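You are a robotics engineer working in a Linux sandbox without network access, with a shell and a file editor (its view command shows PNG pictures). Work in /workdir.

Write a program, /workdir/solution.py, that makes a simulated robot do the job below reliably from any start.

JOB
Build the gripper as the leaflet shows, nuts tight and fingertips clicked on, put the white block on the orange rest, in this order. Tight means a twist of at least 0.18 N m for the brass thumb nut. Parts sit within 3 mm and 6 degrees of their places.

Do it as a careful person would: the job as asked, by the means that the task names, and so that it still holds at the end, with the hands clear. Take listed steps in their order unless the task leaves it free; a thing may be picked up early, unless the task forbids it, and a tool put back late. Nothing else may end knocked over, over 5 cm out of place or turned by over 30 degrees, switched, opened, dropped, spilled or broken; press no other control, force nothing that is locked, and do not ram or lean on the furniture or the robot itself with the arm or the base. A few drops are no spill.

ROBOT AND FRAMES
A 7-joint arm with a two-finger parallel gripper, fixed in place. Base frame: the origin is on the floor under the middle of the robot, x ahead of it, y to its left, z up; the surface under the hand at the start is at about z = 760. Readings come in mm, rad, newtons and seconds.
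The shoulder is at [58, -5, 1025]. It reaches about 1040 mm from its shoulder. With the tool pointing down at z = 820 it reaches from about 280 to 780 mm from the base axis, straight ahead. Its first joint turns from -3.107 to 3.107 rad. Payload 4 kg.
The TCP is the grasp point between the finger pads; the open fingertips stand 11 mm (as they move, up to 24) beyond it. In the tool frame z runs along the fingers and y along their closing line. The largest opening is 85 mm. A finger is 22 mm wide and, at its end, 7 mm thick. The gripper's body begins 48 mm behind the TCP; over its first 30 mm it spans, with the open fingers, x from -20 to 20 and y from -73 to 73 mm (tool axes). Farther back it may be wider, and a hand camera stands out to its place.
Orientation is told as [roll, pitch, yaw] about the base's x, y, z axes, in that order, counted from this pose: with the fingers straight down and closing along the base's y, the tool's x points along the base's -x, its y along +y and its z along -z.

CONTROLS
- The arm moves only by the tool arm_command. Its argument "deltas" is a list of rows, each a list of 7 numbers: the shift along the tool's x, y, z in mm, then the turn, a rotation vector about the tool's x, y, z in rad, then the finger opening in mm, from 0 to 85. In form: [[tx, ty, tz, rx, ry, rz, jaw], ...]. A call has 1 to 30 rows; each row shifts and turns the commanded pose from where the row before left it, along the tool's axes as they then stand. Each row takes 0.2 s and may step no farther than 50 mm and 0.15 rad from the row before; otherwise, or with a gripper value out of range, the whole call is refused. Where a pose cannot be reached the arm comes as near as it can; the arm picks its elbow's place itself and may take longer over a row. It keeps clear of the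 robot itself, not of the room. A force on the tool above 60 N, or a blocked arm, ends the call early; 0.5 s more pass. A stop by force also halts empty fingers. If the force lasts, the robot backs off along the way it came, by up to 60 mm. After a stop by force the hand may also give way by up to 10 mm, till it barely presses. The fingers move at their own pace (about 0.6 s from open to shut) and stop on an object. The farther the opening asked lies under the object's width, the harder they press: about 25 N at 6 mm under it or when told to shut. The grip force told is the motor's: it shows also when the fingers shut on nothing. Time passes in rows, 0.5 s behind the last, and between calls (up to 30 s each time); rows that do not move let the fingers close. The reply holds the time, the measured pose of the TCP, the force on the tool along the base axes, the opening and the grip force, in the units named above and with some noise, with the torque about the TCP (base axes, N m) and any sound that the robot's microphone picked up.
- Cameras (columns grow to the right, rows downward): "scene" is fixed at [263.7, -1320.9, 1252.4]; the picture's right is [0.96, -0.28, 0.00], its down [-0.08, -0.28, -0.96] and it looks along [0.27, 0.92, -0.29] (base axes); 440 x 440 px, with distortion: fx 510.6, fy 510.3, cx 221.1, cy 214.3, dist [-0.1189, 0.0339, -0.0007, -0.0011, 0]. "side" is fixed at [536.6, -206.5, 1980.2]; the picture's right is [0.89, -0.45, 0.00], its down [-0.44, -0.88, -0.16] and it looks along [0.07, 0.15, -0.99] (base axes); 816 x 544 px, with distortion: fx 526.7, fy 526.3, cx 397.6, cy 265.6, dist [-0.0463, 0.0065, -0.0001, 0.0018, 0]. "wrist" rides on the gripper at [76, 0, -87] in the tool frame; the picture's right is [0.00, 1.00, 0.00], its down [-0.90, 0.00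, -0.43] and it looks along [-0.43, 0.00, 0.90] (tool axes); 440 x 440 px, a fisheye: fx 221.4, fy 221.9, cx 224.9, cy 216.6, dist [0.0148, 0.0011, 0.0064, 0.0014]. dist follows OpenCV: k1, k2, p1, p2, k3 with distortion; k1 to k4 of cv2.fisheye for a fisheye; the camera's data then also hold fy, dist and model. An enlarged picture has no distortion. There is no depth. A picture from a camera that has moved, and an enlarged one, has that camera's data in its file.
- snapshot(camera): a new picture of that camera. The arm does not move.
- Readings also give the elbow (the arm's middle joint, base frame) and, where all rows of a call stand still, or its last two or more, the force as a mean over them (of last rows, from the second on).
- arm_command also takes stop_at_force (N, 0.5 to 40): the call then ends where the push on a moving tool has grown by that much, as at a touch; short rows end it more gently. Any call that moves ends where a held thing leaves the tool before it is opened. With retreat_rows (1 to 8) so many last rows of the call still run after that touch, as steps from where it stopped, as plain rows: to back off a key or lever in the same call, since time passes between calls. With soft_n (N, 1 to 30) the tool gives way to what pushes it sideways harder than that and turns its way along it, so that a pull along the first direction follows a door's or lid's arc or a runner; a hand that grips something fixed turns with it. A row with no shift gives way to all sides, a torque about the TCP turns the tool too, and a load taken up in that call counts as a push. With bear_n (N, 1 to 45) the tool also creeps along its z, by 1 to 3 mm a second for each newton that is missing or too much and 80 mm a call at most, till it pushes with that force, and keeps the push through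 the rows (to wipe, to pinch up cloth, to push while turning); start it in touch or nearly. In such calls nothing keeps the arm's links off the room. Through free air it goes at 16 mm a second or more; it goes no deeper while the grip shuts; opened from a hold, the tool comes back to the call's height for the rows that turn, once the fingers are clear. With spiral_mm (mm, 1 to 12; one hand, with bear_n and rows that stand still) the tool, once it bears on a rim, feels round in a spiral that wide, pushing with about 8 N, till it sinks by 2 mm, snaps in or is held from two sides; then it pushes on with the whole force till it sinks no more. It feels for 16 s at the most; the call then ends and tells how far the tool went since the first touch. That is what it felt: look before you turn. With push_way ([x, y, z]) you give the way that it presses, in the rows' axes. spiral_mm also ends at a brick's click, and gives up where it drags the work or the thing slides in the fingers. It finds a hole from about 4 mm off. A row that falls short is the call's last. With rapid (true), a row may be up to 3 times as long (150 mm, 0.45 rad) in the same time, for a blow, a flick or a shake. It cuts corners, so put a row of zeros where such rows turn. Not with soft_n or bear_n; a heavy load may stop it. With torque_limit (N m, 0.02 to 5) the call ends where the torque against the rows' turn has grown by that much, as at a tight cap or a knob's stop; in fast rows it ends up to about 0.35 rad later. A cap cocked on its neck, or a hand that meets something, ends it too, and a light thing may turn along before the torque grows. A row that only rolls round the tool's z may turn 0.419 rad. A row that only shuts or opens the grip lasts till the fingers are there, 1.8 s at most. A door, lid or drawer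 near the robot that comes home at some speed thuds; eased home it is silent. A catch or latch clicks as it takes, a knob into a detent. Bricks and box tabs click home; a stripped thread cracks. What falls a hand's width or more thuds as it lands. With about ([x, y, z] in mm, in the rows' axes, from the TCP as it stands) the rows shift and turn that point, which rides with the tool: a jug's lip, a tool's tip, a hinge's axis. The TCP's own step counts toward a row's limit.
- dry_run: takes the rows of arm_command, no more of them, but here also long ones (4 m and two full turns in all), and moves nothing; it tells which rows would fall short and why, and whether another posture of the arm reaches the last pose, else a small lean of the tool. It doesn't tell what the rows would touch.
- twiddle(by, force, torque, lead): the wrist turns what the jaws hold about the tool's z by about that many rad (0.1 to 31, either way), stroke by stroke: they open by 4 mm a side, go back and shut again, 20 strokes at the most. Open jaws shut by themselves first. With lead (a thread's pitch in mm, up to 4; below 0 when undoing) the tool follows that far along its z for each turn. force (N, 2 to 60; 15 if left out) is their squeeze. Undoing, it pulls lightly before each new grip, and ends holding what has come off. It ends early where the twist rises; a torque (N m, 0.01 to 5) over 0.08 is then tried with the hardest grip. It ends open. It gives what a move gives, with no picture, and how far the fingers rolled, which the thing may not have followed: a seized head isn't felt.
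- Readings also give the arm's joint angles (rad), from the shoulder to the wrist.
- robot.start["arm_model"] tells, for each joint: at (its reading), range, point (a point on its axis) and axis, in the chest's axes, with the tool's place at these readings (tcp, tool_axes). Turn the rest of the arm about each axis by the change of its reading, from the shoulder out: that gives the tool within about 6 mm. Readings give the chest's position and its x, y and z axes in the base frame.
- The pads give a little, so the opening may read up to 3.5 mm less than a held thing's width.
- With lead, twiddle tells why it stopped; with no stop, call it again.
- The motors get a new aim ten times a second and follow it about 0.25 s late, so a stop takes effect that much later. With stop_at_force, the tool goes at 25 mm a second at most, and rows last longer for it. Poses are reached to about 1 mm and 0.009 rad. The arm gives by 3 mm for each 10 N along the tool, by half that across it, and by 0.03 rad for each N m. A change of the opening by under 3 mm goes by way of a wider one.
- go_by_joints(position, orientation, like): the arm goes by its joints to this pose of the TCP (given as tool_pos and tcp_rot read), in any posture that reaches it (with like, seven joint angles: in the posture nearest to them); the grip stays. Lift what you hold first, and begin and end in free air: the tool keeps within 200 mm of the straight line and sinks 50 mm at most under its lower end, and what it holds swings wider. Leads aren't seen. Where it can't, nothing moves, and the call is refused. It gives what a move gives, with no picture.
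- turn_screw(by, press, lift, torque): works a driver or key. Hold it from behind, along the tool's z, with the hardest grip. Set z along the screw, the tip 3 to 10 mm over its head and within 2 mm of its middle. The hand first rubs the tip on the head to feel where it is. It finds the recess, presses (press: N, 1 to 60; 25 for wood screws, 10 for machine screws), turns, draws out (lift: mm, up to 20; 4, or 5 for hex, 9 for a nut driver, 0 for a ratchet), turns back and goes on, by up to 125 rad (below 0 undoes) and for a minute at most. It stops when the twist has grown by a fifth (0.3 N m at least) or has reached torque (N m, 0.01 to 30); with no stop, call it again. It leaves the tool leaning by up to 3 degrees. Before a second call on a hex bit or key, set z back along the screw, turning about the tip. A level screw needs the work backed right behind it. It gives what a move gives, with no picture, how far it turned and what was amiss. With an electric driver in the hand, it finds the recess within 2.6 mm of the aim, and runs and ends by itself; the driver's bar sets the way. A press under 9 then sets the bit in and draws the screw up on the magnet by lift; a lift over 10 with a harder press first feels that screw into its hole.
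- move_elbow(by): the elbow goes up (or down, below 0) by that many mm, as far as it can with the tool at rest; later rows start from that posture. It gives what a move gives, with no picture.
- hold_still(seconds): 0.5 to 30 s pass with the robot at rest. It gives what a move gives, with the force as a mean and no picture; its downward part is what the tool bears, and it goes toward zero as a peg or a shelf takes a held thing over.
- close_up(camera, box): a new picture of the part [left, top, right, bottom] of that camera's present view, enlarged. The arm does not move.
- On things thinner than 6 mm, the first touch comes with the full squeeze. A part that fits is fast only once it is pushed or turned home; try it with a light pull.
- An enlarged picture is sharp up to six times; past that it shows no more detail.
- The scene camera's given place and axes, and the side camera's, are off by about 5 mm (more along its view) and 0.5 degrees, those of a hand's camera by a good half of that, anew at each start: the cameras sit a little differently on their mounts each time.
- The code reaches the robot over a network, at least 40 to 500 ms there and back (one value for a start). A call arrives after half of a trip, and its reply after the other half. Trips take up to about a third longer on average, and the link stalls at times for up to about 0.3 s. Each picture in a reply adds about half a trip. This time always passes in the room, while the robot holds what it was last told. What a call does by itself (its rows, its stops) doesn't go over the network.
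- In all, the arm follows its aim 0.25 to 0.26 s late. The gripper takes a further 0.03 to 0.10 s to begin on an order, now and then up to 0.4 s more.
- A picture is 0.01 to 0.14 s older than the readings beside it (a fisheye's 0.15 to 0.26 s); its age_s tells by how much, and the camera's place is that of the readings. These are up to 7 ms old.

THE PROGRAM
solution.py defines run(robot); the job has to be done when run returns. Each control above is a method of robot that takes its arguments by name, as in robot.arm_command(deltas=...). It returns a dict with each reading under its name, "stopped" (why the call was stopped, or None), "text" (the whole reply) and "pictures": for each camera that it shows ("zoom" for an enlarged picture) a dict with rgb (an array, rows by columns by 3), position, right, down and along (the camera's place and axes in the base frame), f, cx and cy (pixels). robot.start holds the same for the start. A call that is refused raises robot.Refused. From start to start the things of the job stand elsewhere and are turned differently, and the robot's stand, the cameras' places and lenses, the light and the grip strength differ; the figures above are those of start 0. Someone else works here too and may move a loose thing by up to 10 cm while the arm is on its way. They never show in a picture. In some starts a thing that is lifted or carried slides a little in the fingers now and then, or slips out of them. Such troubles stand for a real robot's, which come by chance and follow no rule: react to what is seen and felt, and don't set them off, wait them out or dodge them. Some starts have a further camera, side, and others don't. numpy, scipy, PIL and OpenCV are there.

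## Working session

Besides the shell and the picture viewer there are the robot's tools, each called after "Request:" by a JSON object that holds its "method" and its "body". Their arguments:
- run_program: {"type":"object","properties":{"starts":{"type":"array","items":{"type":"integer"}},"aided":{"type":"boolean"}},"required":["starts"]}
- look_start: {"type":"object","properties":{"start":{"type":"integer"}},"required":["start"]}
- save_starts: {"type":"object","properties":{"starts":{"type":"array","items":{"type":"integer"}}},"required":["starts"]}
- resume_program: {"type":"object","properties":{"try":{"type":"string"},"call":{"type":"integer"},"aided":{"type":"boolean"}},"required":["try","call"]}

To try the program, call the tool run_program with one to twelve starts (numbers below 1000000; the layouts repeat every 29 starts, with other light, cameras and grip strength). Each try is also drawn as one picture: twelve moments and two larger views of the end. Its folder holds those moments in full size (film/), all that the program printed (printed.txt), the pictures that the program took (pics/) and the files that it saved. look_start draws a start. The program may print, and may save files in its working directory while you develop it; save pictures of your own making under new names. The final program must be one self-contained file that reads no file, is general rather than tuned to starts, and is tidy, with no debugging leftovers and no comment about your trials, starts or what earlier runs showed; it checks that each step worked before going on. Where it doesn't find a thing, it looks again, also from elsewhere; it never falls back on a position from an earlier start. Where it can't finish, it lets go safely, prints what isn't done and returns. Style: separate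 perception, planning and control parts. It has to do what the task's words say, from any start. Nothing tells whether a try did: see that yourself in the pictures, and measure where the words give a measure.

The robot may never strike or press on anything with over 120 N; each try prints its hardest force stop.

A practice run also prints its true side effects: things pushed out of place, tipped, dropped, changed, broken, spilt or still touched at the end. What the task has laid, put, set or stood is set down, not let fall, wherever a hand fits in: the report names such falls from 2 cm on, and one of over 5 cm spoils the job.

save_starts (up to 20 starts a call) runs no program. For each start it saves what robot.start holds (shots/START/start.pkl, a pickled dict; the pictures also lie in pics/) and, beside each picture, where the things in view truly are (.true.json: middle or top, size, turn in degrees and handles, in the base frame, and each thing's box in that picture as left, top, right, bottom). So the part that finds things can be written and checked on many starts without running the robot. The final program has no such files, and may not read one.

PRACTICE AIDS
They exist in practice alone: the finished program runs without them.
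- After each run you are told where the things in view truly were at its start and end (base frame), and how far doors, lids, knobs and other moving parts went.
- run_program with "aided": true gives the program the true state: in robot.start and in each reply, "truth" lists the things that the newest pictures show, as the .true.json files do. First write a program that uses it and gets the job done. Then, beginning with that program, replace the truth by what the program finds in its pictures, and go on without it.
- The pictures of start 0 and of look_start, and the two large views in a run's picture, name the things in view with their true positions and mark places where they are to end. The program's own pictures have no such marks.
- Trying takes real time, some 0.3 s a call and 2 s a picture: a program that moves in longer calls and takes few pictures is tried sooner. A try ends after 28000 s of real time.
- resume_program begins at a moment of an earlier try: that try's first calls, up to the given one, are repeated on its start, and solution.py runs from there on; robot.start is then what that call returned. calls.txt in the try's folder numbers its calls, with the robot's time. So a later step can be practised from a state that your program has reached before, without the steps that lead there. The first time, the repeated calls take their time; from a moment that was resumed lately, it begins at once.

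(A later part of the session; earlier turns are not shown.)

```bash
cd /workdir && cat src/s50_reach.py src/s55_grasp.py
```

```text
# ======================================================================================
# Planning: reach and paths
# ======================================================================================

def yaw_of(tool):
    """The tool's turn about the vertical, with its lean taken out (0: closing along the base's y)."""
    return np.arctan2(-tool[..., 1, 0] - tool[..., 0, 1], tool[..., 1, 1] - tool[..., 0, 0])


def lean_of(tool):
    return np.arccos(np.clip(-tool[..., 2, 2], -1, 1))


class Reach:
    """What the arm can reach with its elbow straight up."""

    def __init__(self, start):
        self.shoulder = np.array(start["chest position"], float) + np.r_[start["arm_model"]["point"][0][:2], 0]

    def azimuth(self, point):
        return np.arctan2(point[..., 1] - self.shoulder[1], point[..., 0] - self.shoulder[0])

    def distance(self, point):
        return length((point - self.shoulder)[:2])

    def easy_yaw(self, point):
        """The tool's yaw that leaves the last joint in the middle of its range."""
        return self.azimuth(point) + np.pi

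    def _wrist(self, tool):
        return tool[..., :3, 3] - WRIST_LENGTH * tool[..., :3, 2] - self.shoulder

    def joints(self, tool):
        """Approximate joint angles for a tool pose, or for a stack of them."""
        wrist = self._wrist(tool)
        span, azimuth = np.linalg.norm(wrist, axis=-1), np.arctan2(wrist[..., 1], wrist[..., 0])
        elbow = np.arccos(np.clip((span ** 2 - UPPER_ARM ** 2 - FOREARM ** 2) / (2 * UPPER_ARM * FOREARM), -1, 1))
        upper = (np.arccos(wrist[..., 2] / span)
                 - np.arctan2(FOREARM * np.sin(elbow), UPPER_ARM + FOREARM * np.cos(elbow)))
        left = unit(np.cross(Z, wrist))
        forearm = np.cross(left, Z) * np.sin(upper + elbow)[..., None] + Z * np.cos(upper + elbow)[..., None]
        hinge = np.cross(forearm, tool[..., :3, 2]) + 0.02 * left
        side = np.where(dot(hinge, left) < 0, -1, 1)
        hinge = hinge * side[..., None]
        return np.stack([azimuth, upper, 0 * span, elbow,
                         np.arctan2(dot(hinge, np.cross(left, forearm)), dot(hinge, left)),
                         side * np.arccos(np.clip(dot(forearm, tool[..., :3, 2]), -1, 1)),
                         np.arctan2(dot(hinge, tool[..., :3, 0]), -dot(hinge, tool[..., :3, 1]))], axis=-1)

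    def tool(self, joints):
        """The tool's pose for given joint angles."""
        frame = pose(self.shoulder)
        chain = ((Z, 0), (Y, UPPER_ARM), (-Z, 0), (Y, FOREARM), (-Z, 0), (Y, WRIST_LENGTH), (-Z, 0))
        for angle, (axis, link) in zip(joints, chain):
            frame = frame @ pose(rotation=turn(axis * angle)) @ pose(Z * link)
        return frame @ flat_pose(0, 0, 0, np.pi)

    def strain(self, tool):
        """0 for an easy pose, growing toward the joints' ends, infinite beyond them. Takes stacks of poses."""
        wrist, joints = self._wrist(tool), np.abs(self.joints(tool))
        span = np.linalg.norm(wrist, axis=-1)
        margins = np.stack([(728 - span) / 25, (span - 250) / 30, (1.98 - joints[..., 5]) / 0.15,
                            (2.92 - joints[..., 6]) / 0.5, (np.hypot(wrist[..., 0], wrist[..., 1]) - 150) / 50])
        cost = np.sum(np.clip(1 - margins, 0, 1) ** 2, axis=0) + np.clip(1 - joints[..., 5] / 0.35, 0, 1)
        return np.where(margins.min(0) < 0, np.inf, cost)

    def sweep(self, joints, goal):
        """The tool's poses on the way to a goal when all joints turn evenly."""
        return np.array([self.tool(between) for between in np.linspace(joints, self.joints(goal), 25)])

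    def viewpoints(self, target, seen_at, yaw):
        """Tool poses that have the target at a place in the tool's frame, the easiest and nearest to yaw first."""
        azimuth = self.azimuth(target)
        leans = [turn(turn(Z * azimuth) @ Y * lean * DEG) for lean in range(-50, 31, 5)]
        rotations = np.array([lean @ turn(Z * (yaw + spin * DEG)) @ DOWN
                              for lean in leans for spin in range(0, 360, 15)])
        tools = np.tile(np.eye(4), (len(rotations), 1, 1))
        tools[:, :3, :3], tools[:, :3, 3] = rotations, target - rotations @ np.asarray(seen_at, float)
        cost = self.strain(tools) + 2.5 * lean_of(tools) + 0.4 * np.abs(wrap(yaw_of(tools) - yaw))
        return [tools[index] for index in np.argsort(cost) if np.isfinite(cost[index])]


class Airspace:
    """How high the hand has to fly over the bench."""

    CELL, CELLS = 10.0, 260

    def __init__(self, reach, table_z, things):
        self.reach = reach
        heights = np.full((self.CELLS, self.CELLS), table_z + 30, np.float32)
        for solid, frame in things:
            points = apply(frame, solid.skin)
            np.maximum.at(heights, self._cells(points), points[:, 2])
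        self.heights = cv2.dilate(heights, np.ones((5, 5), np.uint8))

    def _cells(self, points):
        cells = np.clip(points[..., :2] / self.CELL + self.CELLS / 2, 0, self.CELLS - 1).astype(int)
        return cells[..., 0], cells[..., 1]

    def headroom(self, tools, body):
        """The least height of points that ride with the tool over what is below them, at any of the tool's poses."""
        points = body @ np.swapaxes(tools[..., :3, :3], -1, -2) + tools[..., None, :3, 3]
        return float(np.min(points[..., 2] - self.heights[self._cells(points)]))

    def raised(self, tool, height):
        """The tool lifted to a height at least, and drawn in or leant where the arm is too short for that."""
        tool = shifted(tool, Z * max(0.0, height - tool[2, 3]))
        outward = unit((tool[:3, 3] - self.reach.shoulder) * (1, 1, 0))
        way = -1 if self.reach.distance(tool[:3, 3] - WRIST_LENGTH * tool[:3, 2]) > 450 else 1
        for _ in range(20):
            if np.isfinite(self.reach.strain(tool)):
                break
            tool = shifted(tool, 4 * way * outward)
        return tool

    def route(self, start, joints, goal, body):
        """The poses over the start and over the goal between which the arm can swing freely."""
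        for height in np.arange(min(start[2, 3], goal[2, 3]), 1250, 12):
            first, last = self.raised(start, height), self.raised(goal, height)
            posture = joints + self.reach.joints(first) - self.reach.joints(start)
            if self.headroom(np.concatenate([[first, last], self.reach.sweep(posture, last)]), body) > 14:
                break
        return first, last


# ======================================================================================
# Planning: grasps
# ======================================================================================

# The tool's pose in a part's frame, the part's width between the pads, and how poor a hold it is.
Grip = namedtuple("Grip", "tool width cost")
# One end of a carry: where the part is, and how wide the hand opens there.
Station = namedtuple("Station", "cost frame opening")
Carry = namedtuple("Carry", "cost grip start end")
PICK_GAPS, RELEASE_GAPS = (5.5, 3.5, 2.2), (3.5, 2.2)


def shortfall(value, least, wanted):
    """0 at or above what is wanted, 1 at the least that will do, infinite below that."""
    return np.where(value < least, np.inf, np.clip((wanted - value) / (wanted - least), 0, 1) ** 2)


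def box_distances(points, boxes):
    """For each box, how near the points come to it (below 0: inside)."""
    if not len(points):
        return np.full(len(boxes), np.inf)
    outside = np.maximum(boxes[:, 0] - points[:, None], points[:, None] - boxes[:, 1])
    return (np.linalg.norm(np.maximum(outside, 0), axis=2) + np.minimum(outside.max(2), 0)).min(0)


def box_lattice(boxes):
    shares = np.array(list(itertools.product(np.linspace(0, 1, 5), (0, 1), np.linspace(0, 1, 3))))
    return boxes[:, None, 0] + shares * (boxes[:, None, 1] - boxes[:, None, 0])


def way_out(tool):
    """The direction between the pads that points most nearly up."""
    return unit(Z - tool[2, 1] * tool[:3, 1])


@lru_cache(maxsize=None)
def grips_on(kind):
    """The ways to hold a part, as stacks: tool poses in its frame, widths, costs, and which are firm."""
    grips = []
    for pinch in kind.pinches:
        shares = (np.arange(12) + 0.5) / 6 - 1
        patch = np.array([(u * pinch.half_x, 0, w * pinch.half_z) for u in shares for w in shares])
        full = min(1.0, 9 / pinch.half_x) * min(1.0, 4.5 / pinch.half_z)
        steepest = 135 if kind.topples and pinch.cost < 1 else 45
        for pitch, flip in itertools.product(np.arange(-steepest, steepest + 1, 7.5) * DEG, range(2 - kind.is_round)):
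            rotation = turn(Y * pitch) @ turn(Z * np.pi * flip) @ DOWN
            on_pad = patch @ rotation
            sideways = np.arange(3, on_pad[:, 0].max() + 9, 3)
            offsets = np.array(list(itertools.product(np.r_[0, sideways, -sideways],
                                                      on_pad[:, 2].min() + np.arange(3, 24, 1.0))))
            covered = np.mean(np.clip(PAD_WIDTH / 2 - 0.5 - np.abs(on_pad[:, 0] - offsets[:, :1]), 0, 1)
                              * np.clip(offsets[:, 1:] - 0.5 - on_pad[:, 2], 0, 1), axis=1) / full
            for (across, depth), share in zip(offsets[covered > 0.3], covered[covered > 0.3]):
                tool = pinch.frame @ pose(rotation @ (across, 0, depth - tip_reach(pinch.width)), rotation)
                off_middle = abs(apply(inverse(tool), kind.solid.centre)[0])
                cost = (pinch.cost + 3 * max(0.0, 1 - share) ** 2 + 0.02 * abs(across) * (pinch.half_x < 20)
                        + 0.008 * off_middle + 0.004 * depth)
                grips.append((tool, pinch.width, cost, pinch.cost < 0.5 and share > 0.5))
    return tuple(np.array(column) for column in zip(*grips))


def fits_in_hand(kind, grip):
    """Whether nothing but the pads touches the part."""
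    room = box_distances(apply(inverse(grip.tool), kind.solid.skin), hand_boxes(grip.width + 1.6))
    return room[:4].min() > 0.25 and room[4:].min() > 1.5


class Planner:
    """Plans how to take a part up and set it down among the things that stand in the way."""

    def __init__(self, reach, ground, things, failed_tools=()):
        self.reach, self.ground, self.failed_tools = reach, ground, failed_tools
        self.points = np.vstack([apply(frame, solid.skin) for solid, frame in things])
        self.points = self.points[self.points[:, 2] > ground.table_z + 2.5]
        self.tree = cKDTree(self.points[:, :2])

    def crowding(self, tool, boxes, points):
        """0 where the hand has room enough, infinite where it would touch something."""
        lattice = apply(tool, box_lattice(boxes))
        gaps = (lattice[..., 2] - self.ground.height(lattice, 1.5)).min(1)
        cost = 0.6 * shortfall(gaps[:4].min(), 0.8, 2.2) + shortfall(gaps[4:].min(), 3, 12)
        if np.isfinite(cost):
            local = apply(inverse(tool), points[points[:, 2] > lattice[..., 2].min() - 4])
            room = box_distances(local[(local[:, 2] < -8) | (np.abs(local[:, 0]) < 16)], boxes)
            cost += shortfall(room[:4].min(), 0.7, 3.0) + shortfall(room[4:].min(), 2.5, 10)
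        return float(cost)

    def station(self, kind, frame, grip, gaps):
        """The cost of the open hand's way to or from a part, with the best of the gaps a side between pad and part."""
        tool = frame @ grip.tool
        points = np.vstack([self.points[self.tree.query_ball_point(tool[:2, 3], 170)], apply(frame, kind.solid.skin)])
        best = Station(np.inf, frame, WIDEST)
        for number, gap in enumerate(gaps):
            opening, cost = min(grip.width + 2 * gap, WIDEST), 0.0
            for height in (0, 6, 14, 28):
                boxes = hand_boxes(opening, grip.width if height == 0 else None)
                cost = max(cost, self.crowding(shifted(tool, height * way_out(tool)), boxes, points) + 0.15 * number)
                if cost >= best.cost:
                    break
            else:
                best = Station(cost, frame, opening)
            if best.cost < 0.15 * (number + 1) + 0.3:
                break
        return best

    def _bounds(self, frames, tools, widths, lean_cost):
        """For each grip and frame, the costs that are quick to tell: reach, lean and room under the pads."""
        bounds = np.full((len(tools), len(frames)), np.inf)
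        for number, frame in enumerate(frames):
            chosen = np.flatnonzero(tools[:, :3, 2] @ frame[2, :3] < -np.cos(58 * DEG))
            placed, half = frame @ tools[chosen], widths[chosen, None] / 2 + 9
            corners = np.stack(np.broadcast_arrays(np.array([-11, 11, -11, 11]), half * [-1, -1, 1, 1],
                                                   tip_reach(widths[chosen, None])), axis=-1)
            corners = corners @ placed[:, :3, :3].transpose(0, 2, 1) + placed[:, None, :3, 3]
            gap = (corners[..., 2] - self.ground.height(corners)).min(1)
            free = gap > 0.8
            placed = placed[free]
            cost = self.reach.strain(placed) + lean_cost * lean_of(placed)
            for failed in self.failed_tools:
                cost += 1.2 * ((np.linalg.norm(placed[:, :3, 3] - failed[:3, 3], axis=1) < 8)
                               & (np.abs(placed[:, :3, 1] @ failed[:3, 1]) > 0.9) & (placed[:, :3, 2] @ failed[:3, 2] > 0.97))
            bounds[chosen[free], number] = cost
        return bounds

    def best_station(self, kind, frames, bounds, grip, gaps, limit):
        best = Station(limit, None, None)
        for number in np.argsort(bounds)[:8]:
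            if bounds[number] >= best.cost:
                break
            station = self.station(kind, frames[number], grip, gaps)
            if station.cost + bounds[number] < best.cost:
                best = station._replace(cost=station.cost + bounds[number])
        return best if best.frame is not None else None

    def carry(self, kind, frame, goals, goal_costs, lean_cost, grip_costs=0.0, limit=9.0):
        """The best way to bring a part to one of the goal frames, or None."""
        tools, widths, costs, _ = grips_on(kind)
        starts = kind.twin_frames(frame)
        at_start = self._bounds(starts, tools, widths, 0.6)
        costs = costs + grip_costs
        usable = np.flatnonzero(costs + at_start.min(1) < limit)
        tools, widths, costs, at_start = tools[usable], widths[usable], costs[usable], at_start[usable]
        at_end = self._bounds(goals, tools, widths, lean_cost) + goal_costs
        least = costs + at_start.min(1) + at_end.min(1)
        best = None
        for count, number in enumerate(np.argsort(least)):
            if least[number] + (0.1 + count / 400) * (best is not None) >= limit or count > 4000:
                break
            grip = Grip(tools[number], widths[number], costs[number])
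            if not fits_in_hand(kind, grip):
                continue
            spare = limit - grip.cost
            start = self.best_station(kind, starts, at_start[number], grip, PICK_GAPS, spare - at_end[number].min())
            end = start and self.best_station(kind, goals, at_end[number], grip, RELEASE_GAPS, spare - start.cost)
            if end:
                limit = grip.cost + start.cost + end.cost
                best = Carry(limit, grip, start, end)
        return best

    def free_spots(self, near):
        """A few places on the mats with much room round them, easy to reach and not far from a point."""
        spots = np.vstack([apply(frame, at_height(list(itertools.product(range(-60, 61, 15), range(-40, 41, 10))),
                                                  solid.high[2])) for solid, frame in self.ground.slabs if solid is MAT])
        room = np.minimum(self.tree.query(spots[:, :2])[0], 75)
        radius = np.linalg.norm((spots - self.reach.shoulder)[:, :2], axis=1)
        costs = (75 - room) / 15 + np.maximum(np.abs(radius - 500) - 90, 0) / 50 + np.linalg.norm(spots - near, axis=1) / 700
        chosen = []
        for number in np.argsort(costs):
            if len(chosen) < 2 and all(length(spots[number] - spot) > 60 for spot, _ in chosen):
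                chosen.append((spots[number], costs[number] - costs.min()))
        return chosen

    def resting_places(self, kind, near, upright):
        """Frames, with their costs, in which a part can be let go on a mat to lie upright, or else on its side."""
        rocks = [0.0] + [sign * kind.rights_itself for sign in (1, -1) if kind.rights_itself]
        tilts = [(rock, 1.2 * abs(rock)) for rock in rocks] if upright else [(np.pi / 2, 0.0), (-np.pi / 2, 0.0)]
        frames, costs = [], []
        for (spot, spot_cost), (tilt, tilt_cost) in itertools.product(self.free_spots(near), tilts):
            for yaw in np.arange(0, 360, 20) * DEG:
                rotation = turn(Z * yaw) @ turn((Y if kind.is_round else X) * tilt)
                corners = (kind.solid.corners - kind.solid.centre) @ rotation.T
                if self.tree.query(spot[:2] + corners[:, :2])[0].min() > 8:
                    frames.append(pose(spot - rotation @ kind.solid.centre - Z * corners[:, 2].min(), rotation))
                    costs.append(spot_cost + tilt_cost)
        return np.array(frames).reshape(-1, 4, 4), np.array(costs)

    def to_seat(self, kind, frame, seat):
        """The best carry straight to the seat, with a firm hold. A nut has to be held on its axis."""
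        tools, _, _, fit = grips_on(kind)
        if kind is NUT:
            fit = fit & (tools[:, 2, 2] < -0.999) & (np.abs(tools[:, 0, 3]) < 0.1)
        return self.carry(kind, frame, kind.twin_frames(seat), 0.0, 4.0, np.where(fit, 0.0, np.inf), limit=5.0)

    def to_mat(self, kind, frame):
        """The best carry to a place from where the part is easier to take."""
        for upright in (True, False) if frame[2, 2] < 0.55 else (True,):
            goals, costs = self.resting_places(kind, middle_of(kind, frame), upright)
            carry = len(goals) and self.carry(kind, frame, goals, costs, 0.8)
            if carry:
                return carry
        return None
```

```bash
cd /workdir && cat src/s70_arm.py v/collect.py src/draw.py; cat dev.py
```

```text
# ======================================================================================
# Control: the arm and its camera
# ======================================================================================

class Setback(Exception):
    """A step did not work out; the caller may try it another way."""


class Arm:
    """Moves the tool, and keeps track of the pose that it was last told to take."""

    def __init__(self, robot):
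        self.robot, self.reading = robot, robot.start
        self.reach = Reach(robot.start)
        self.aim, self.jaw = self.pose, WIDEST

    @property
    def pose(self):
        return pose(self.reading["tool_pos"], Rotation.from_euler("xyz", self.reading["tcp_rot"]).as_matrix() @ DOWN)

    @property
    def width(self):
        return self.reading["width"]

    @property
    def force(self):
        return np.array(self.reading["contact_force"], float)

    def call(self, control, **arguments):
        self.reading = getattr(self.robot, control)(**arguments)
        return self.reading

    def rows(self, path, step=45.0, angle_step=0.14):
        rows, here = [], self.aim
        for goal in path:
            shift, spin = goal[:3, 3] - here[:3, 3], turn_vector(here[:3, :3].T @ goal[:3, :3])
            count = int(max(length(shift) / step, length(spin) / angle_step)) + 1
            for done in range(count):
                axes = here[:3, :3] @ turn(spin * done / count)
                rows.append([*map(float, np.r_[axes.T @ shift, spin] / count), float(self.jaw)])
            here = goal
        return rows

    def still_rows(self, count):
        return [[0.0] * 6 + [float(self.jaw)]] * count

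    def can_follow(self, path):
        rows = self.rows(path, 1000, 1.5)[:30]
        try:
            return "would fall short" not in self.robot.dry_run(deltas=rows)
        except self.robot.Refused:
            return False

    def follow(self, path, step=45.0, pause=0, **options):
        """Goes along the poses; tells whether it came to their end."""
        rows = self.rows(path, step) + self.still_rows(pause)
        for first in range(0, len(rows), 30):
            reply = self.call("arm_command", deltas=rows[first:first + 30], **options)
            if reply["stopped"] or any("out of reach" in key for key in reply):
                self.rest()
                return False
        self.aim = path[-1]
        return True

    def move(self, path, step=45.0, pause=0):
        if not self.follow(path, step, pause):
            raise Setback("the arm did not get where it was sent")

    def rest(self):
        """Lets the arm come to rest, and counts further moves from where it then stands."""
        self.call("hold_still", seconds=0.5)
        self.aim = self.pose

    def set_jaw(self, opening):
        self.jaw = float(np.clip(opening, 0, WIDEST))
        self.call("arm_command", deltas=self.still_rows(1))

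    def swing_to(self, goal):
        """Goes through free air by the joints, into the posture with the elbow up."""
        angles = Rotation.from_matrix(goal[:3, :3] @ DOWN).as_euler("xyz")
        try:
            reply = self.call("go_by_joints", position=goal[:3, 3].tolist(), orientation=angles.tolist(),
                              like=self.reach.joints(goal).tolist())
        except self.robot.Refused as refusal:
            raise Setback(f"the arm cannot go there ({refusal})") from refusal
        self.aim = goal
        if reply["stopped"]:
            self.rest()
            raise Setback("the arm was stopped on its way")


class Camera:
    """The hand camera."""

    def __init__(self, arm):
        self.arm, self.lens = arm, arm.robot.start["pictures"]["wrist"]
        self.mount = np.eye(4)
        self._seats = [inverse(arm.pose) @ camera_pose(self.lens)]

    @property
    def seat(self):
        """The camera's told pose in the tool's frame, averaged over all readings."""
        seats = np.array(self._seats)
        return pose(seats[:, :3, 3].mean(0), Rotation.from_matrix(seats[:, :3, :3]).mean().as_matrix())

    def zoom(self, target, radius, blockers=()):
        """An enlarged picture of a ball round the target."""
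        local = apply(inverse(self.arm.pose @ self.seat @ self.mount), target)
        ring = local + np.array(circle(0, 0, radius)) @ axes_along(local, X)[:, :2].T
        slopes = ring[:, :2] / np.maximum(ring[:, 2:], 0.3 * length(local))
        middle, half = (slopes.max(0) + slopes.min(0)) / 2, max(np.ptp(slopes, axis=0).max() / 2, 0.16)
        window = np.c_[middle + rectangle(-half, half, -half, half), np.ones(4)]
        corners = lens_pixels(self.lens, apply(camera_pose(self.lens), window))
        size = np.array(self.lens["rgb"].shape[1::-1])
        low = np.clip([corners[[0, 3], 0].max(), corners[:2, 1].max()], 0, size - 40)
        high = np.clip([corners[1:3, 0].min(), corners[2:, 1].min()], low + 40, size)
        picture = self.arm.robot.close_up(camera="wrist", box=np.rint(np.r_[low, high]).astype(int).tolist())
        view = View(picture["pictures"]["zoom"], self.mount, blockers)
        self._seats.append(inverse(self.arm.pose) @ view.told)
        view.tool = view.told @ inverse(self.seat)
        view.blockers.append((hand_shape(int(round(self.arm.width))), view.tool))
        return view
LOG=open('log.txt','w')
def print(*a): LOG.write(' '.join(map(str,a))+'\n'); LOG.flush()
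TABLE_Z=760.; CAM=[]
def go(arm,tool,cruise):
    def up(t):
        t=shifted(t,Z*max(0,cruise-t[2,3]))
        while not np.isfinite(arm.reach.strain(t)) and arm.reach.distance(t[:3,3])>600: t=shifted(t,-5*unit(np.r_[(t[:3,3]-arm.reach.shoulder)[:2],0]))
        return t
    if arm.aim[2,3]<cruise-2: arm.move([up(arm.aim)])
    c0=arm.reading['clock']; j0=np.array(arm.reading['joint angles'])
    g=up(tool); arm.swing_to(g)
    e=inverse(g)@arm.pose
    print('swing %.1f s'%(arm.reading['clock']-c0),'dj %.2f'%np.abs(j0-arm.reading['joint angles']).max(),np.array(arm.reading['joint angles'])-arm.reach.joints(g),e[:3,3],turn_vector(e)/DEG)
    if length(g[:3,3]-tool[:3,3])>0.5: arm.move([tool],pause=1)
    else: arm.call('hold_still',seconds=0.5)
def goto_view(arm,target,seen_at,yaw,cruise):
    for tool in arm.reach.viewpoints(target,seen_at,yaw)[:40:3]:
        try: go(arm,tool,cruise); return tool
        except Setback as e: print('fail',e,tool[:3,3].round(),arm.reach.strain(tool))
    raise Setback('no view')
def rec(v,arm,tag,out):
    r=dict(arm.reading,**CAM[0].reply)
    z=dict(r['pictures']['zoom']); z.update(tag=tag,tool=v.tool,truth=r.get('truth'),width=arm.width,joints=r['joint angles'],aim=arm.aim)
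    out.append(z); return v
def setup(robot,out):
    arm=Arm(robot); cam=Camera(arm); CAM.append(cam); R=arm.reach
    guesses=sorted([(m+(0.5 if n=='scene' else 0),f) for n,p in robot.start['pictures'].items() for m,f in orange_rests(p['rgb'],partial(lens_pixels,p),TABLE_Z)],key=lambda e:e[0])
    c=guesses[0][1][:3,3]
    goto_view(arm,c,(40,0,250),R.azimuth(c)+np.pi,950)
    v=rec(cam.zoom(c,200),arm,'jig',out)
    rest=orange_rests(v.rgb,v.project,TABLE_Z)[0][1]
    sc,jig=fit_jig_roughly([v],rest); print('rough',sc,jig[:3,3],heading(jig[:3,0])/DEG)
    views=[]
    az=R.azimuth(jig[:3,3])
    for local,seen,spin,rad in (((-60,0,50),(90,0,110),-100,110),((-60,0,50),(0,0,85),-100,80),((50,0,60),(10,0,100),0,100),((50,0,60),(100,0,90),100,100),((-60,0,50),(0,0,85),100,80)):
        t=apply(jig,local)
        goto_view(arm,t,seen,az+np.pi+spin*DEG,890)
        views.append(rec(cam.zoom(t,rad),arm,'cal',out))
    mount,jig=calibrate(views,jig,False); cam.mount=mount
    print('cal',jig[:3,3],heading(jig[:3,0])/DEG,mount[:3,3],turn_vector(mount)/DEG,[round(support([v],JIG,jig),2) for v in views])
    t=apply(jig,REST_MIDDLE)
    arm.jaw=0
    tool=pose(t+Z*(24+8),arm.aim[:3,:3]); go(arm,tool,880)
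    arm.follow([shifted(tool,-Z*16)],step=1.5,stop_at_force=3)
    print('touch',arm.pose[2,3]-24-68,arm.force,arm.width)
    jig[2,3]=arm.pose[2,3]-24-68
    arm.move([shifted(arm.aim,Z*40)]); arm.jaw=85
    dz=jig[2,3]
    mount,jig=calibrate(views,jig,True); cam.mount=mount
    print('cal',jig[:3,3],heading(jig[:3,0])/DEG,mount[:3,3],turn_vector(mount)/DEG,[round(support([v],JIG,jig),2) for v in views])
    return arm,cam,jig
def run(robot):
    import time; t0=time.time()
    np.set_printoptions(precision=2,suppress=True,linewidth=200)
    out=[]; arm,cam,jig=setup(robot,out); R=arm.reach
    print([ (t['name'],t['centre'],t['yaw']) for t in robot.start['truth'] if 'jig' in t['name']], arm.reading['clock'])
    for x,y in ((-160,-90),(-480,-90),(-480,150),(-160,150),(160,150),(480,150),(480,-90),(160,-90)):
        t=apply(jig,(x,y,0)); goto_view(arm,t,(60,0,290),heading(jig[:3,1])+np.pi,980)
        rec(cam.zoom(t,195),arm,'tile',out)
    print('clock',arm.reading['clock'])
    seen={}
    for z in [robot.start]+out:
        for t in z['truth']:
            if 'jig' in t['name']: continue
            c=np.array(t['centre'],float)
            if not any(k[0]==t['name'] and length(np.array(k[1])-c)<12 for k in seen): seen[(t['name'],tuple(c))]=t
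    for (n,c),t in sorted(seen.items(),key=lambda e:R.azimuth(np.array(e[0][1]))):
        c=np.array(c); rad=0.5*length(t.get('size',(117,24,16)))+22
        cruise=930 if 'block' in n else 880
        try:
            tool=goto_view(arm,c,(110,-20,110),R.azimuth(c)+np.pi,cruise); rec(cam.zoom(c,rad),arm,('near',n,c),out)
            tool=goto_view(arm,c,(0,20,85),yaw_of(tool),0); rec(cam.zoom(c,rad),arm,('near',n,c),out)
        except Setback as e: print(n,c,e)
    pickle.dump(dict(shots=out,jig=jig,mount=cam.mount,seat=cam.seat,truth=list(seen.values())),open('shots.pkl','wb'))
    for z in out[::4]: print((inverse(z['tool'])@camera_pose(z))[:3,3],(inverse(z['aim'])@z['tool'])[:3,3],turn_vector(inverse(z['aim'])@z['tool'])/DEG,np.array(z['joints']))
    print('clock',arm.reading['clock'],time.time()-t0)
def overlay(view,items,k=2,gamma=0.7,reach=2.5):
    im=(255*(view.rgb[...,::-1]/255.)**gamma).astype(np.uint8)
    im=cv2.resize(im,None,fx=k,fy=k,interpolation=cv2.INTER_CUBIC)
    for solid,frame in items:
        m=match_edges(view,solid,frame,reach,3000)
        if m is None: continue
        for p,o,s in zip(m.pixels,m.offsets,m.strength):
            c=(0,255,0) if s>0.25 and abs(o)<1.2 else (0,255,255) if s>0.25 else (0,0,255)
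            q=((p+0.5)*k-0.5)
            cv2.circle(im,(int(q[0]*16),int(q[1]*16)),int(10 if k>1 else 6),c,-1,cv2.LINE_AA,4)
    return im
def sheet(ims,n,name):
    ims=list(ims); h=max(i.shape[0] for i in ims); w=max(i.shape[1] for i in ims)
    ims=[np.pad(i,((0,h-i.shape[0]),(0,w-i.shape[1]),(0,0))) for i in ims]
    while len(ims)%n: ims.append(np.zeros_like(ims[0]))
    cv2.imwrite(name,np.vstack([np.hstack(ims[i:i+n]) for i in range(0,len(ims),n)]))
def label(im,t,y=14):
    cv2.putText(im,t,(4,y),0,0.45,(0,0,0),3); cv2.putText(im,t,(4,y),0,0.45,(255,255,255),1); return im
import glob,pickle,json,sys,os,time
def load(upto='s99'):
    src=''.join(open(f).read() for f in sorted(glob.glob('/workdir/src/s[0-9][0-9]_*.py')) if os.path.basename(f)[:3]<=upto)
    return src
def lib(g,upto='s99'):
    src=load(upto); open('/workdir/v/_lib.py','w').write(src)
    exec(compile(src,'/workdir/v/_lib.py','exec'),g)
    exec(compile(open('/workdir/src/draw.py').read(),'/workdir/src/draw.py','exec'),g)
```

View /workdir/start0/pics/000_side.png

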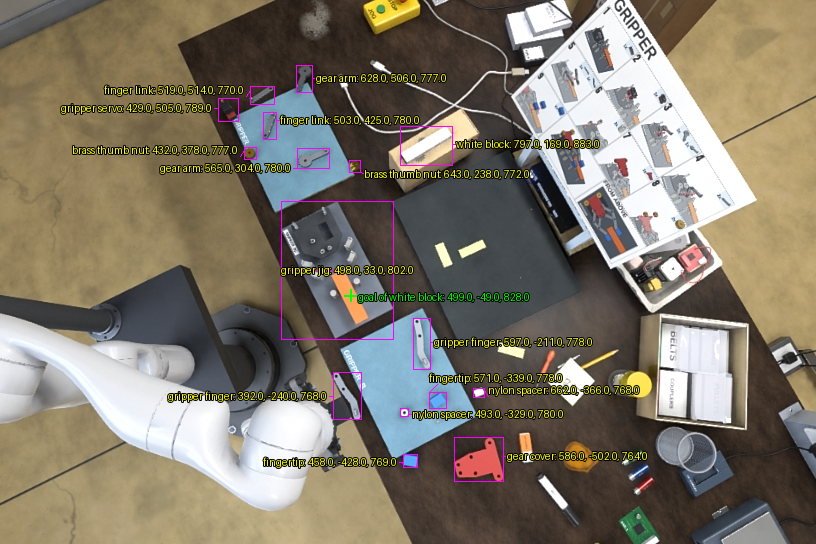

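View /workdir/v/leaf.png

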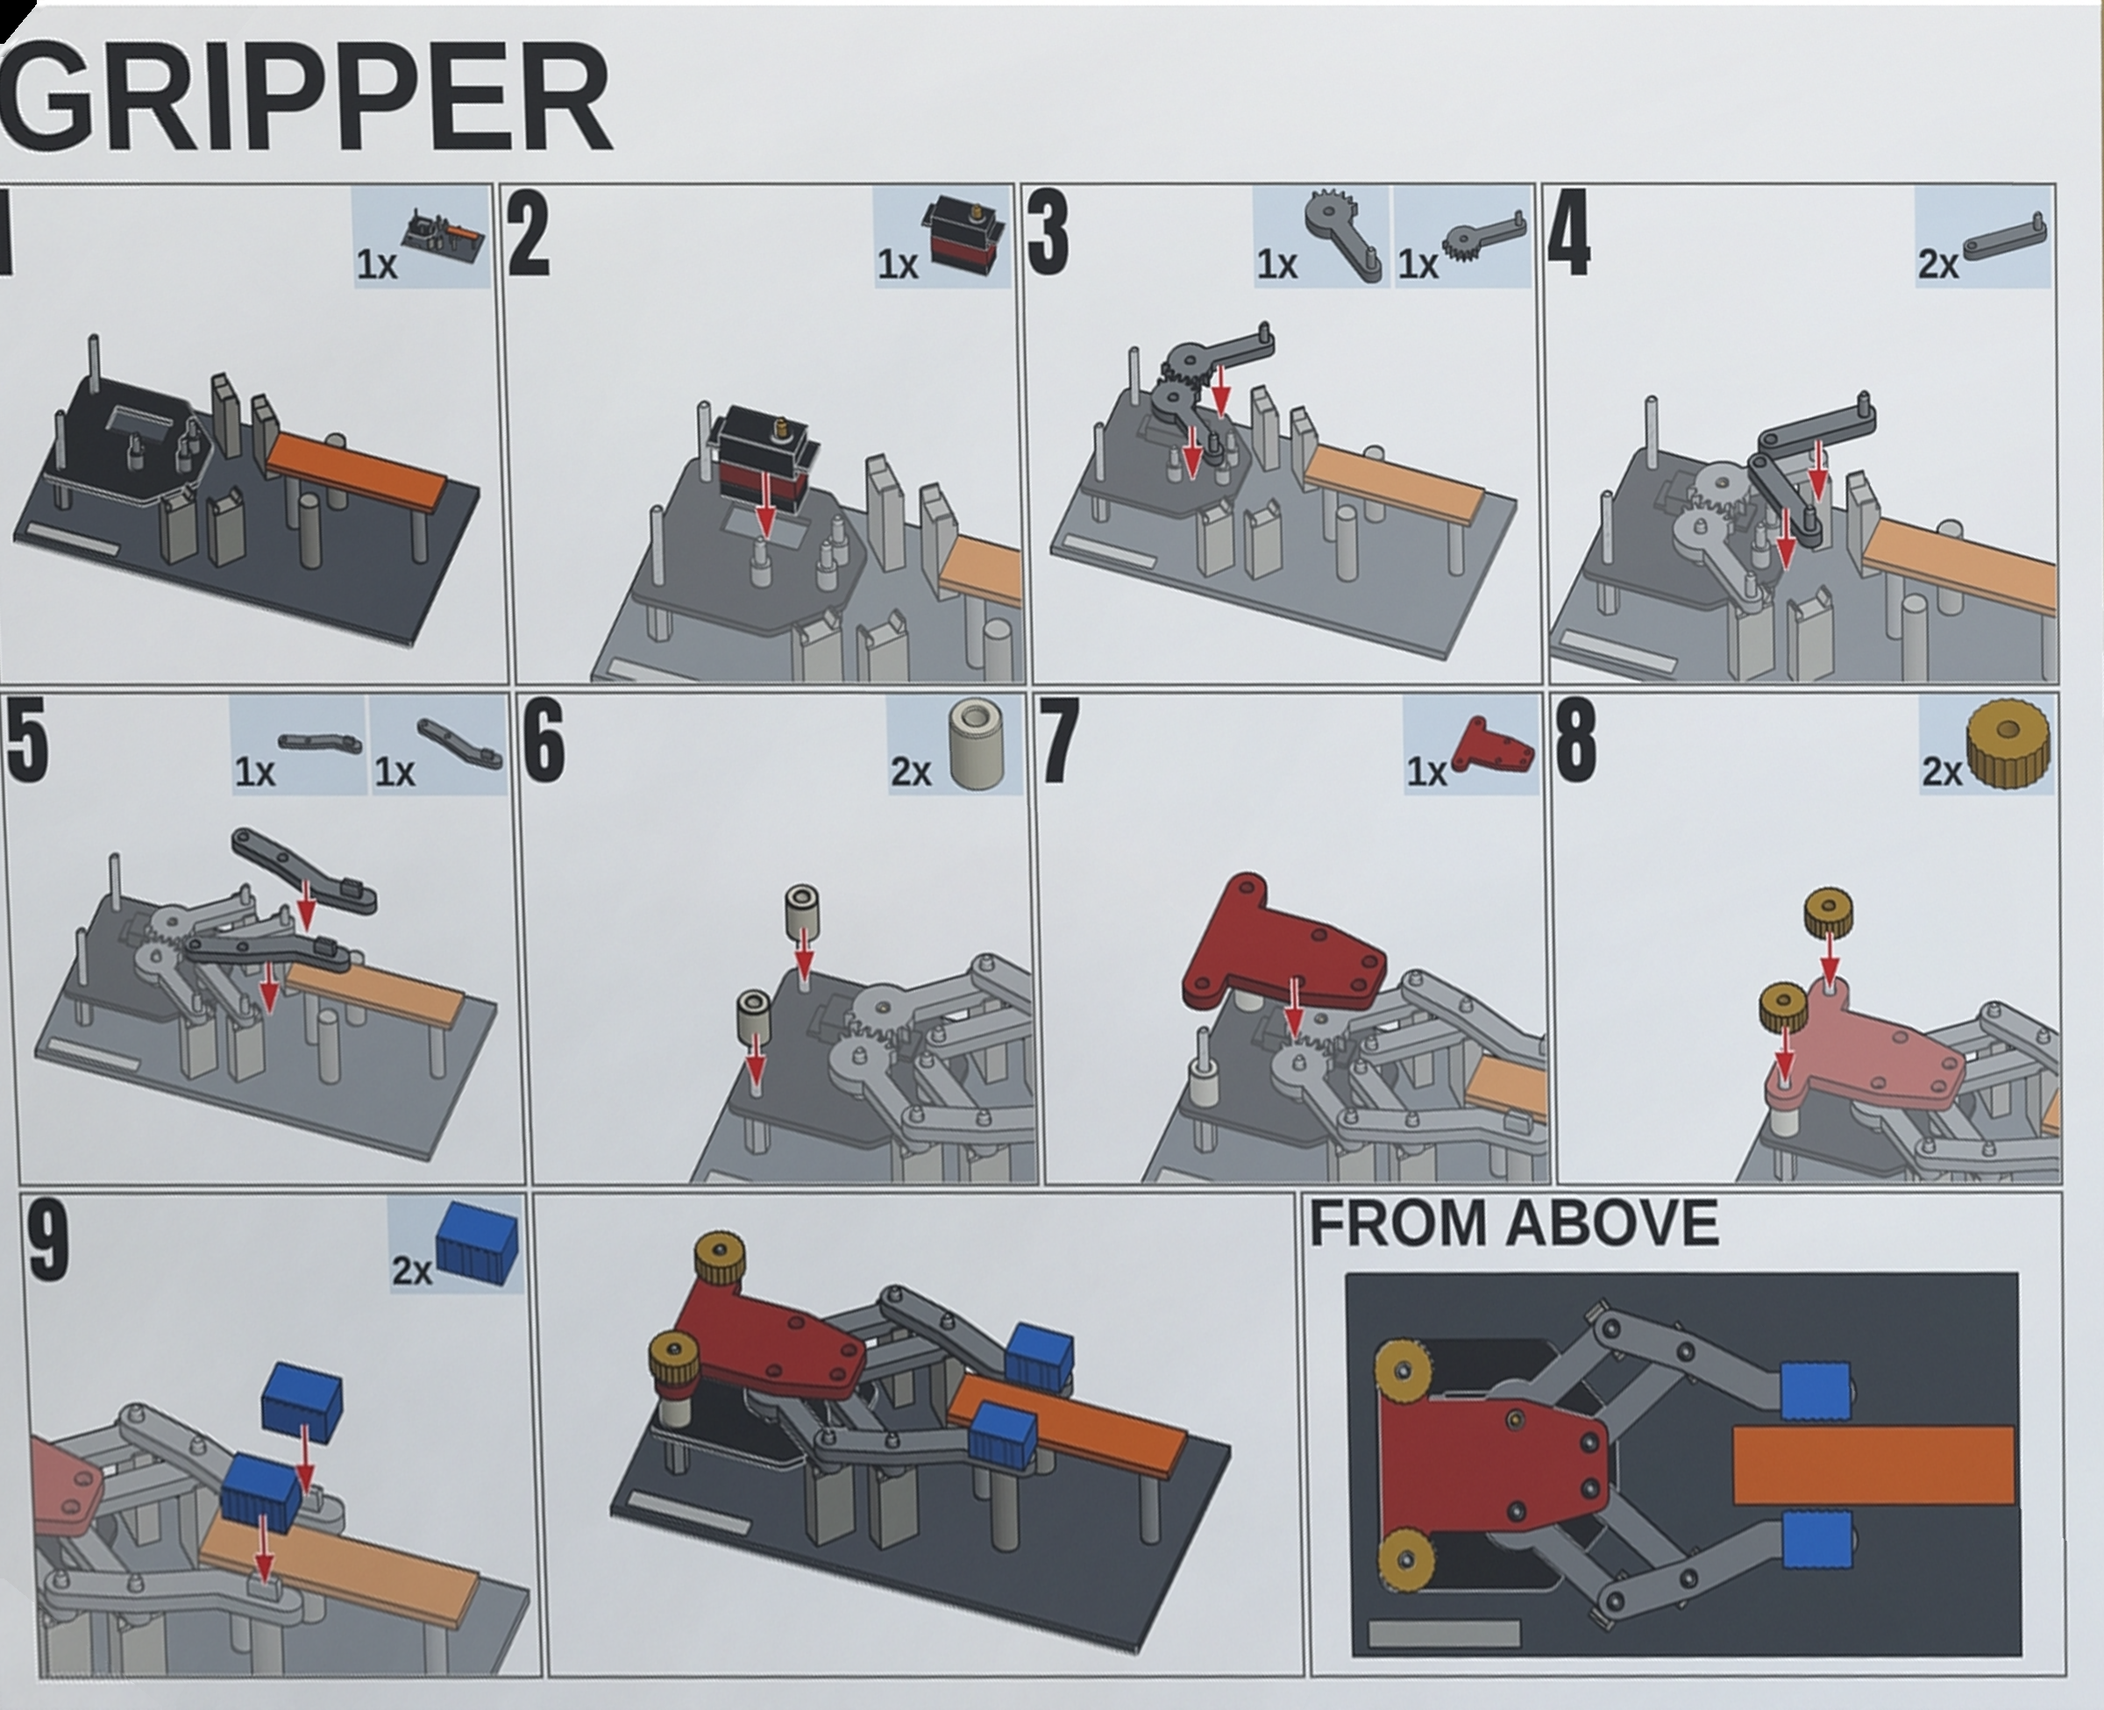

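```bash
cd /workdir && ls runs | tail -30 | tr '\n' ' '; cat v/b5.py; cat v/c1.py; cat v/data.py; ls shots | tr '\n' ' '
```

```text
009_start19 010_start16 010_start19 011_start16 012_start16 013_start16 014_start0 014_start12 014_start15 014_start17 014_start19 014_start20 014_start22 014_start24 014_start4 014_start5 014_start6 014_start9 015_start1 015_start10 015_start11 015_start12 015_start15 015_start17 015_start2 015_start24 015_start3 015_start6 015_start7 015_start8 import dev; from dev import *; dev.lib(globals())
sys.path.insert(0,'v'); from data import *
np.set_printoptions(precision=0,suppress=True,linewidth=200)
DS=datasets()
for s,D in sorted(DS.items()):
    t=[t for t in D['truth'] if 'block' in t['name']][0]; t0=time.time()
    vs=[View(z,D['mount']) for z in D['shots'] if z['tag']=='tile']
    r=sorted([(x.grade,i,x) for i,v in enumerate(vs) for x in [find_block(v,760)] if x],key=lambda e:-e[0])
    c=find_carton(vs[r[0][1]],r[0][2].frame,760)
    print(s,[('%.2f'%g,i,middle_of(BLOCK,x.frame)-t['centre']) for g,i,x in r[:2]],2*c[0].high[:2],'%.0fs'%(time.time()-t0))
import dev; from dev import *; dev.lib(globals())
np.set_printoptions(precision=1,suppress=True,linewidth=200)
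P={}; [P.update(pickle.load(open('v/poses_%s.pkl'%a,'rb'))) for a in 'ab']
KN={k.name:k for k in KINDS}
for s in map(int,sys.argv[1:]):
    D=P[s]; jig=D['jig']; R=Reach(pickle.load(open('shots/%d/start.pkl'%s,'rb')))
    g=Ground(jig[2,3]); g.slabs=[(MAT,f) for f in D['slabs']]
    loose=[(KN[n],f,t) for n,f,t in D['parts']]; done=[(JIG,jig)]; out=[]; t00=time.time()
    for st in STEPS[:-1]:
        c=[e for e in loose if e[0] is st.kind]
        if c:
            k,f,t=c[0]; loose=[e for e in loose if e is not c[0]]
            if k is FINGERTIP and f[2,2]<-.5: f=turned_about(f,f[:3,0]*np.pi,middle_of(k,f))
            t0=time.time(); pl=Planner(R,g,done+[(e[0].solid,e[1]) for e in loose])
            cy=pl.to_seat(k,f,jig@st.seat); how='seat'
            def show(cy): return 'None' if not cy else '%.1f(g%.1f s%.1f e%.1f) w%.0f o%.0f/%.0f lean %.0f/%.0f'%(cy.cost,cy.grip.cost,cy.start.cost,cy.end.cost,cy.grip.width,cy.start.opening,cy.end.opening,lean_of(cy.start.frame@cy.grip.tool)/DEG,lean_of(cy.end.frame@cy.grip.tool)/DEG)
            if not cy or cy.cost>2.5:
                c2=pl.to_mat(k,f)
                if not c2 or c2.cost>2: print("  ",s,k.name[-10:],'t%d'%t['tilt'],'r%.0f'%R.distance(f[:3,3]),show(cy),'| mat',show(c2),'%.0fs'%(time.time()-t0))
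            else: out.append('%.1f'%cy.cost)
        done.append((st.kind.solid,jig@st.seat))

import glob,pickle,os
def datasets():
    out={}
    for f in sorted(glob.glob('/workdir/runs/*/shots.pkl')):
        n=int(f.split('/')[-2][:3])
        if n<12: continue
        D=pickle.load(open(f,'rb'))
        if isinstance(D,dict): out[int(f.split('start')[-1].split('/')[0])]=D
    return out
def near(D):
    import numpy as np
    for t in D['truth']:
        zs=[z for z in D['shots'] if z['tag'][0]=='near' and z['tag'][1]==t['name'] and np.allclose(t['centre'],z['tag'][2])]
        if len(zs)==2: yield t,zs
NAMES={'servo':'gripper servo','gear arm with seven teeth':'gear arm','gear arm with six teeth':'gear arm','link':'finger link','left finger':'gripper finger','right finger':'gripper finger','spacer':'nylon spacer','cover':'gear cover','thumb nut':'brass thumb nut','fingertip':'fingertip','white block':'white block'}
0 1 10 11 12 13 14 15 16 17 18 19 2 20 21 22 23 24 25 26 27 28 3 4 5 6 7 8 9 
```

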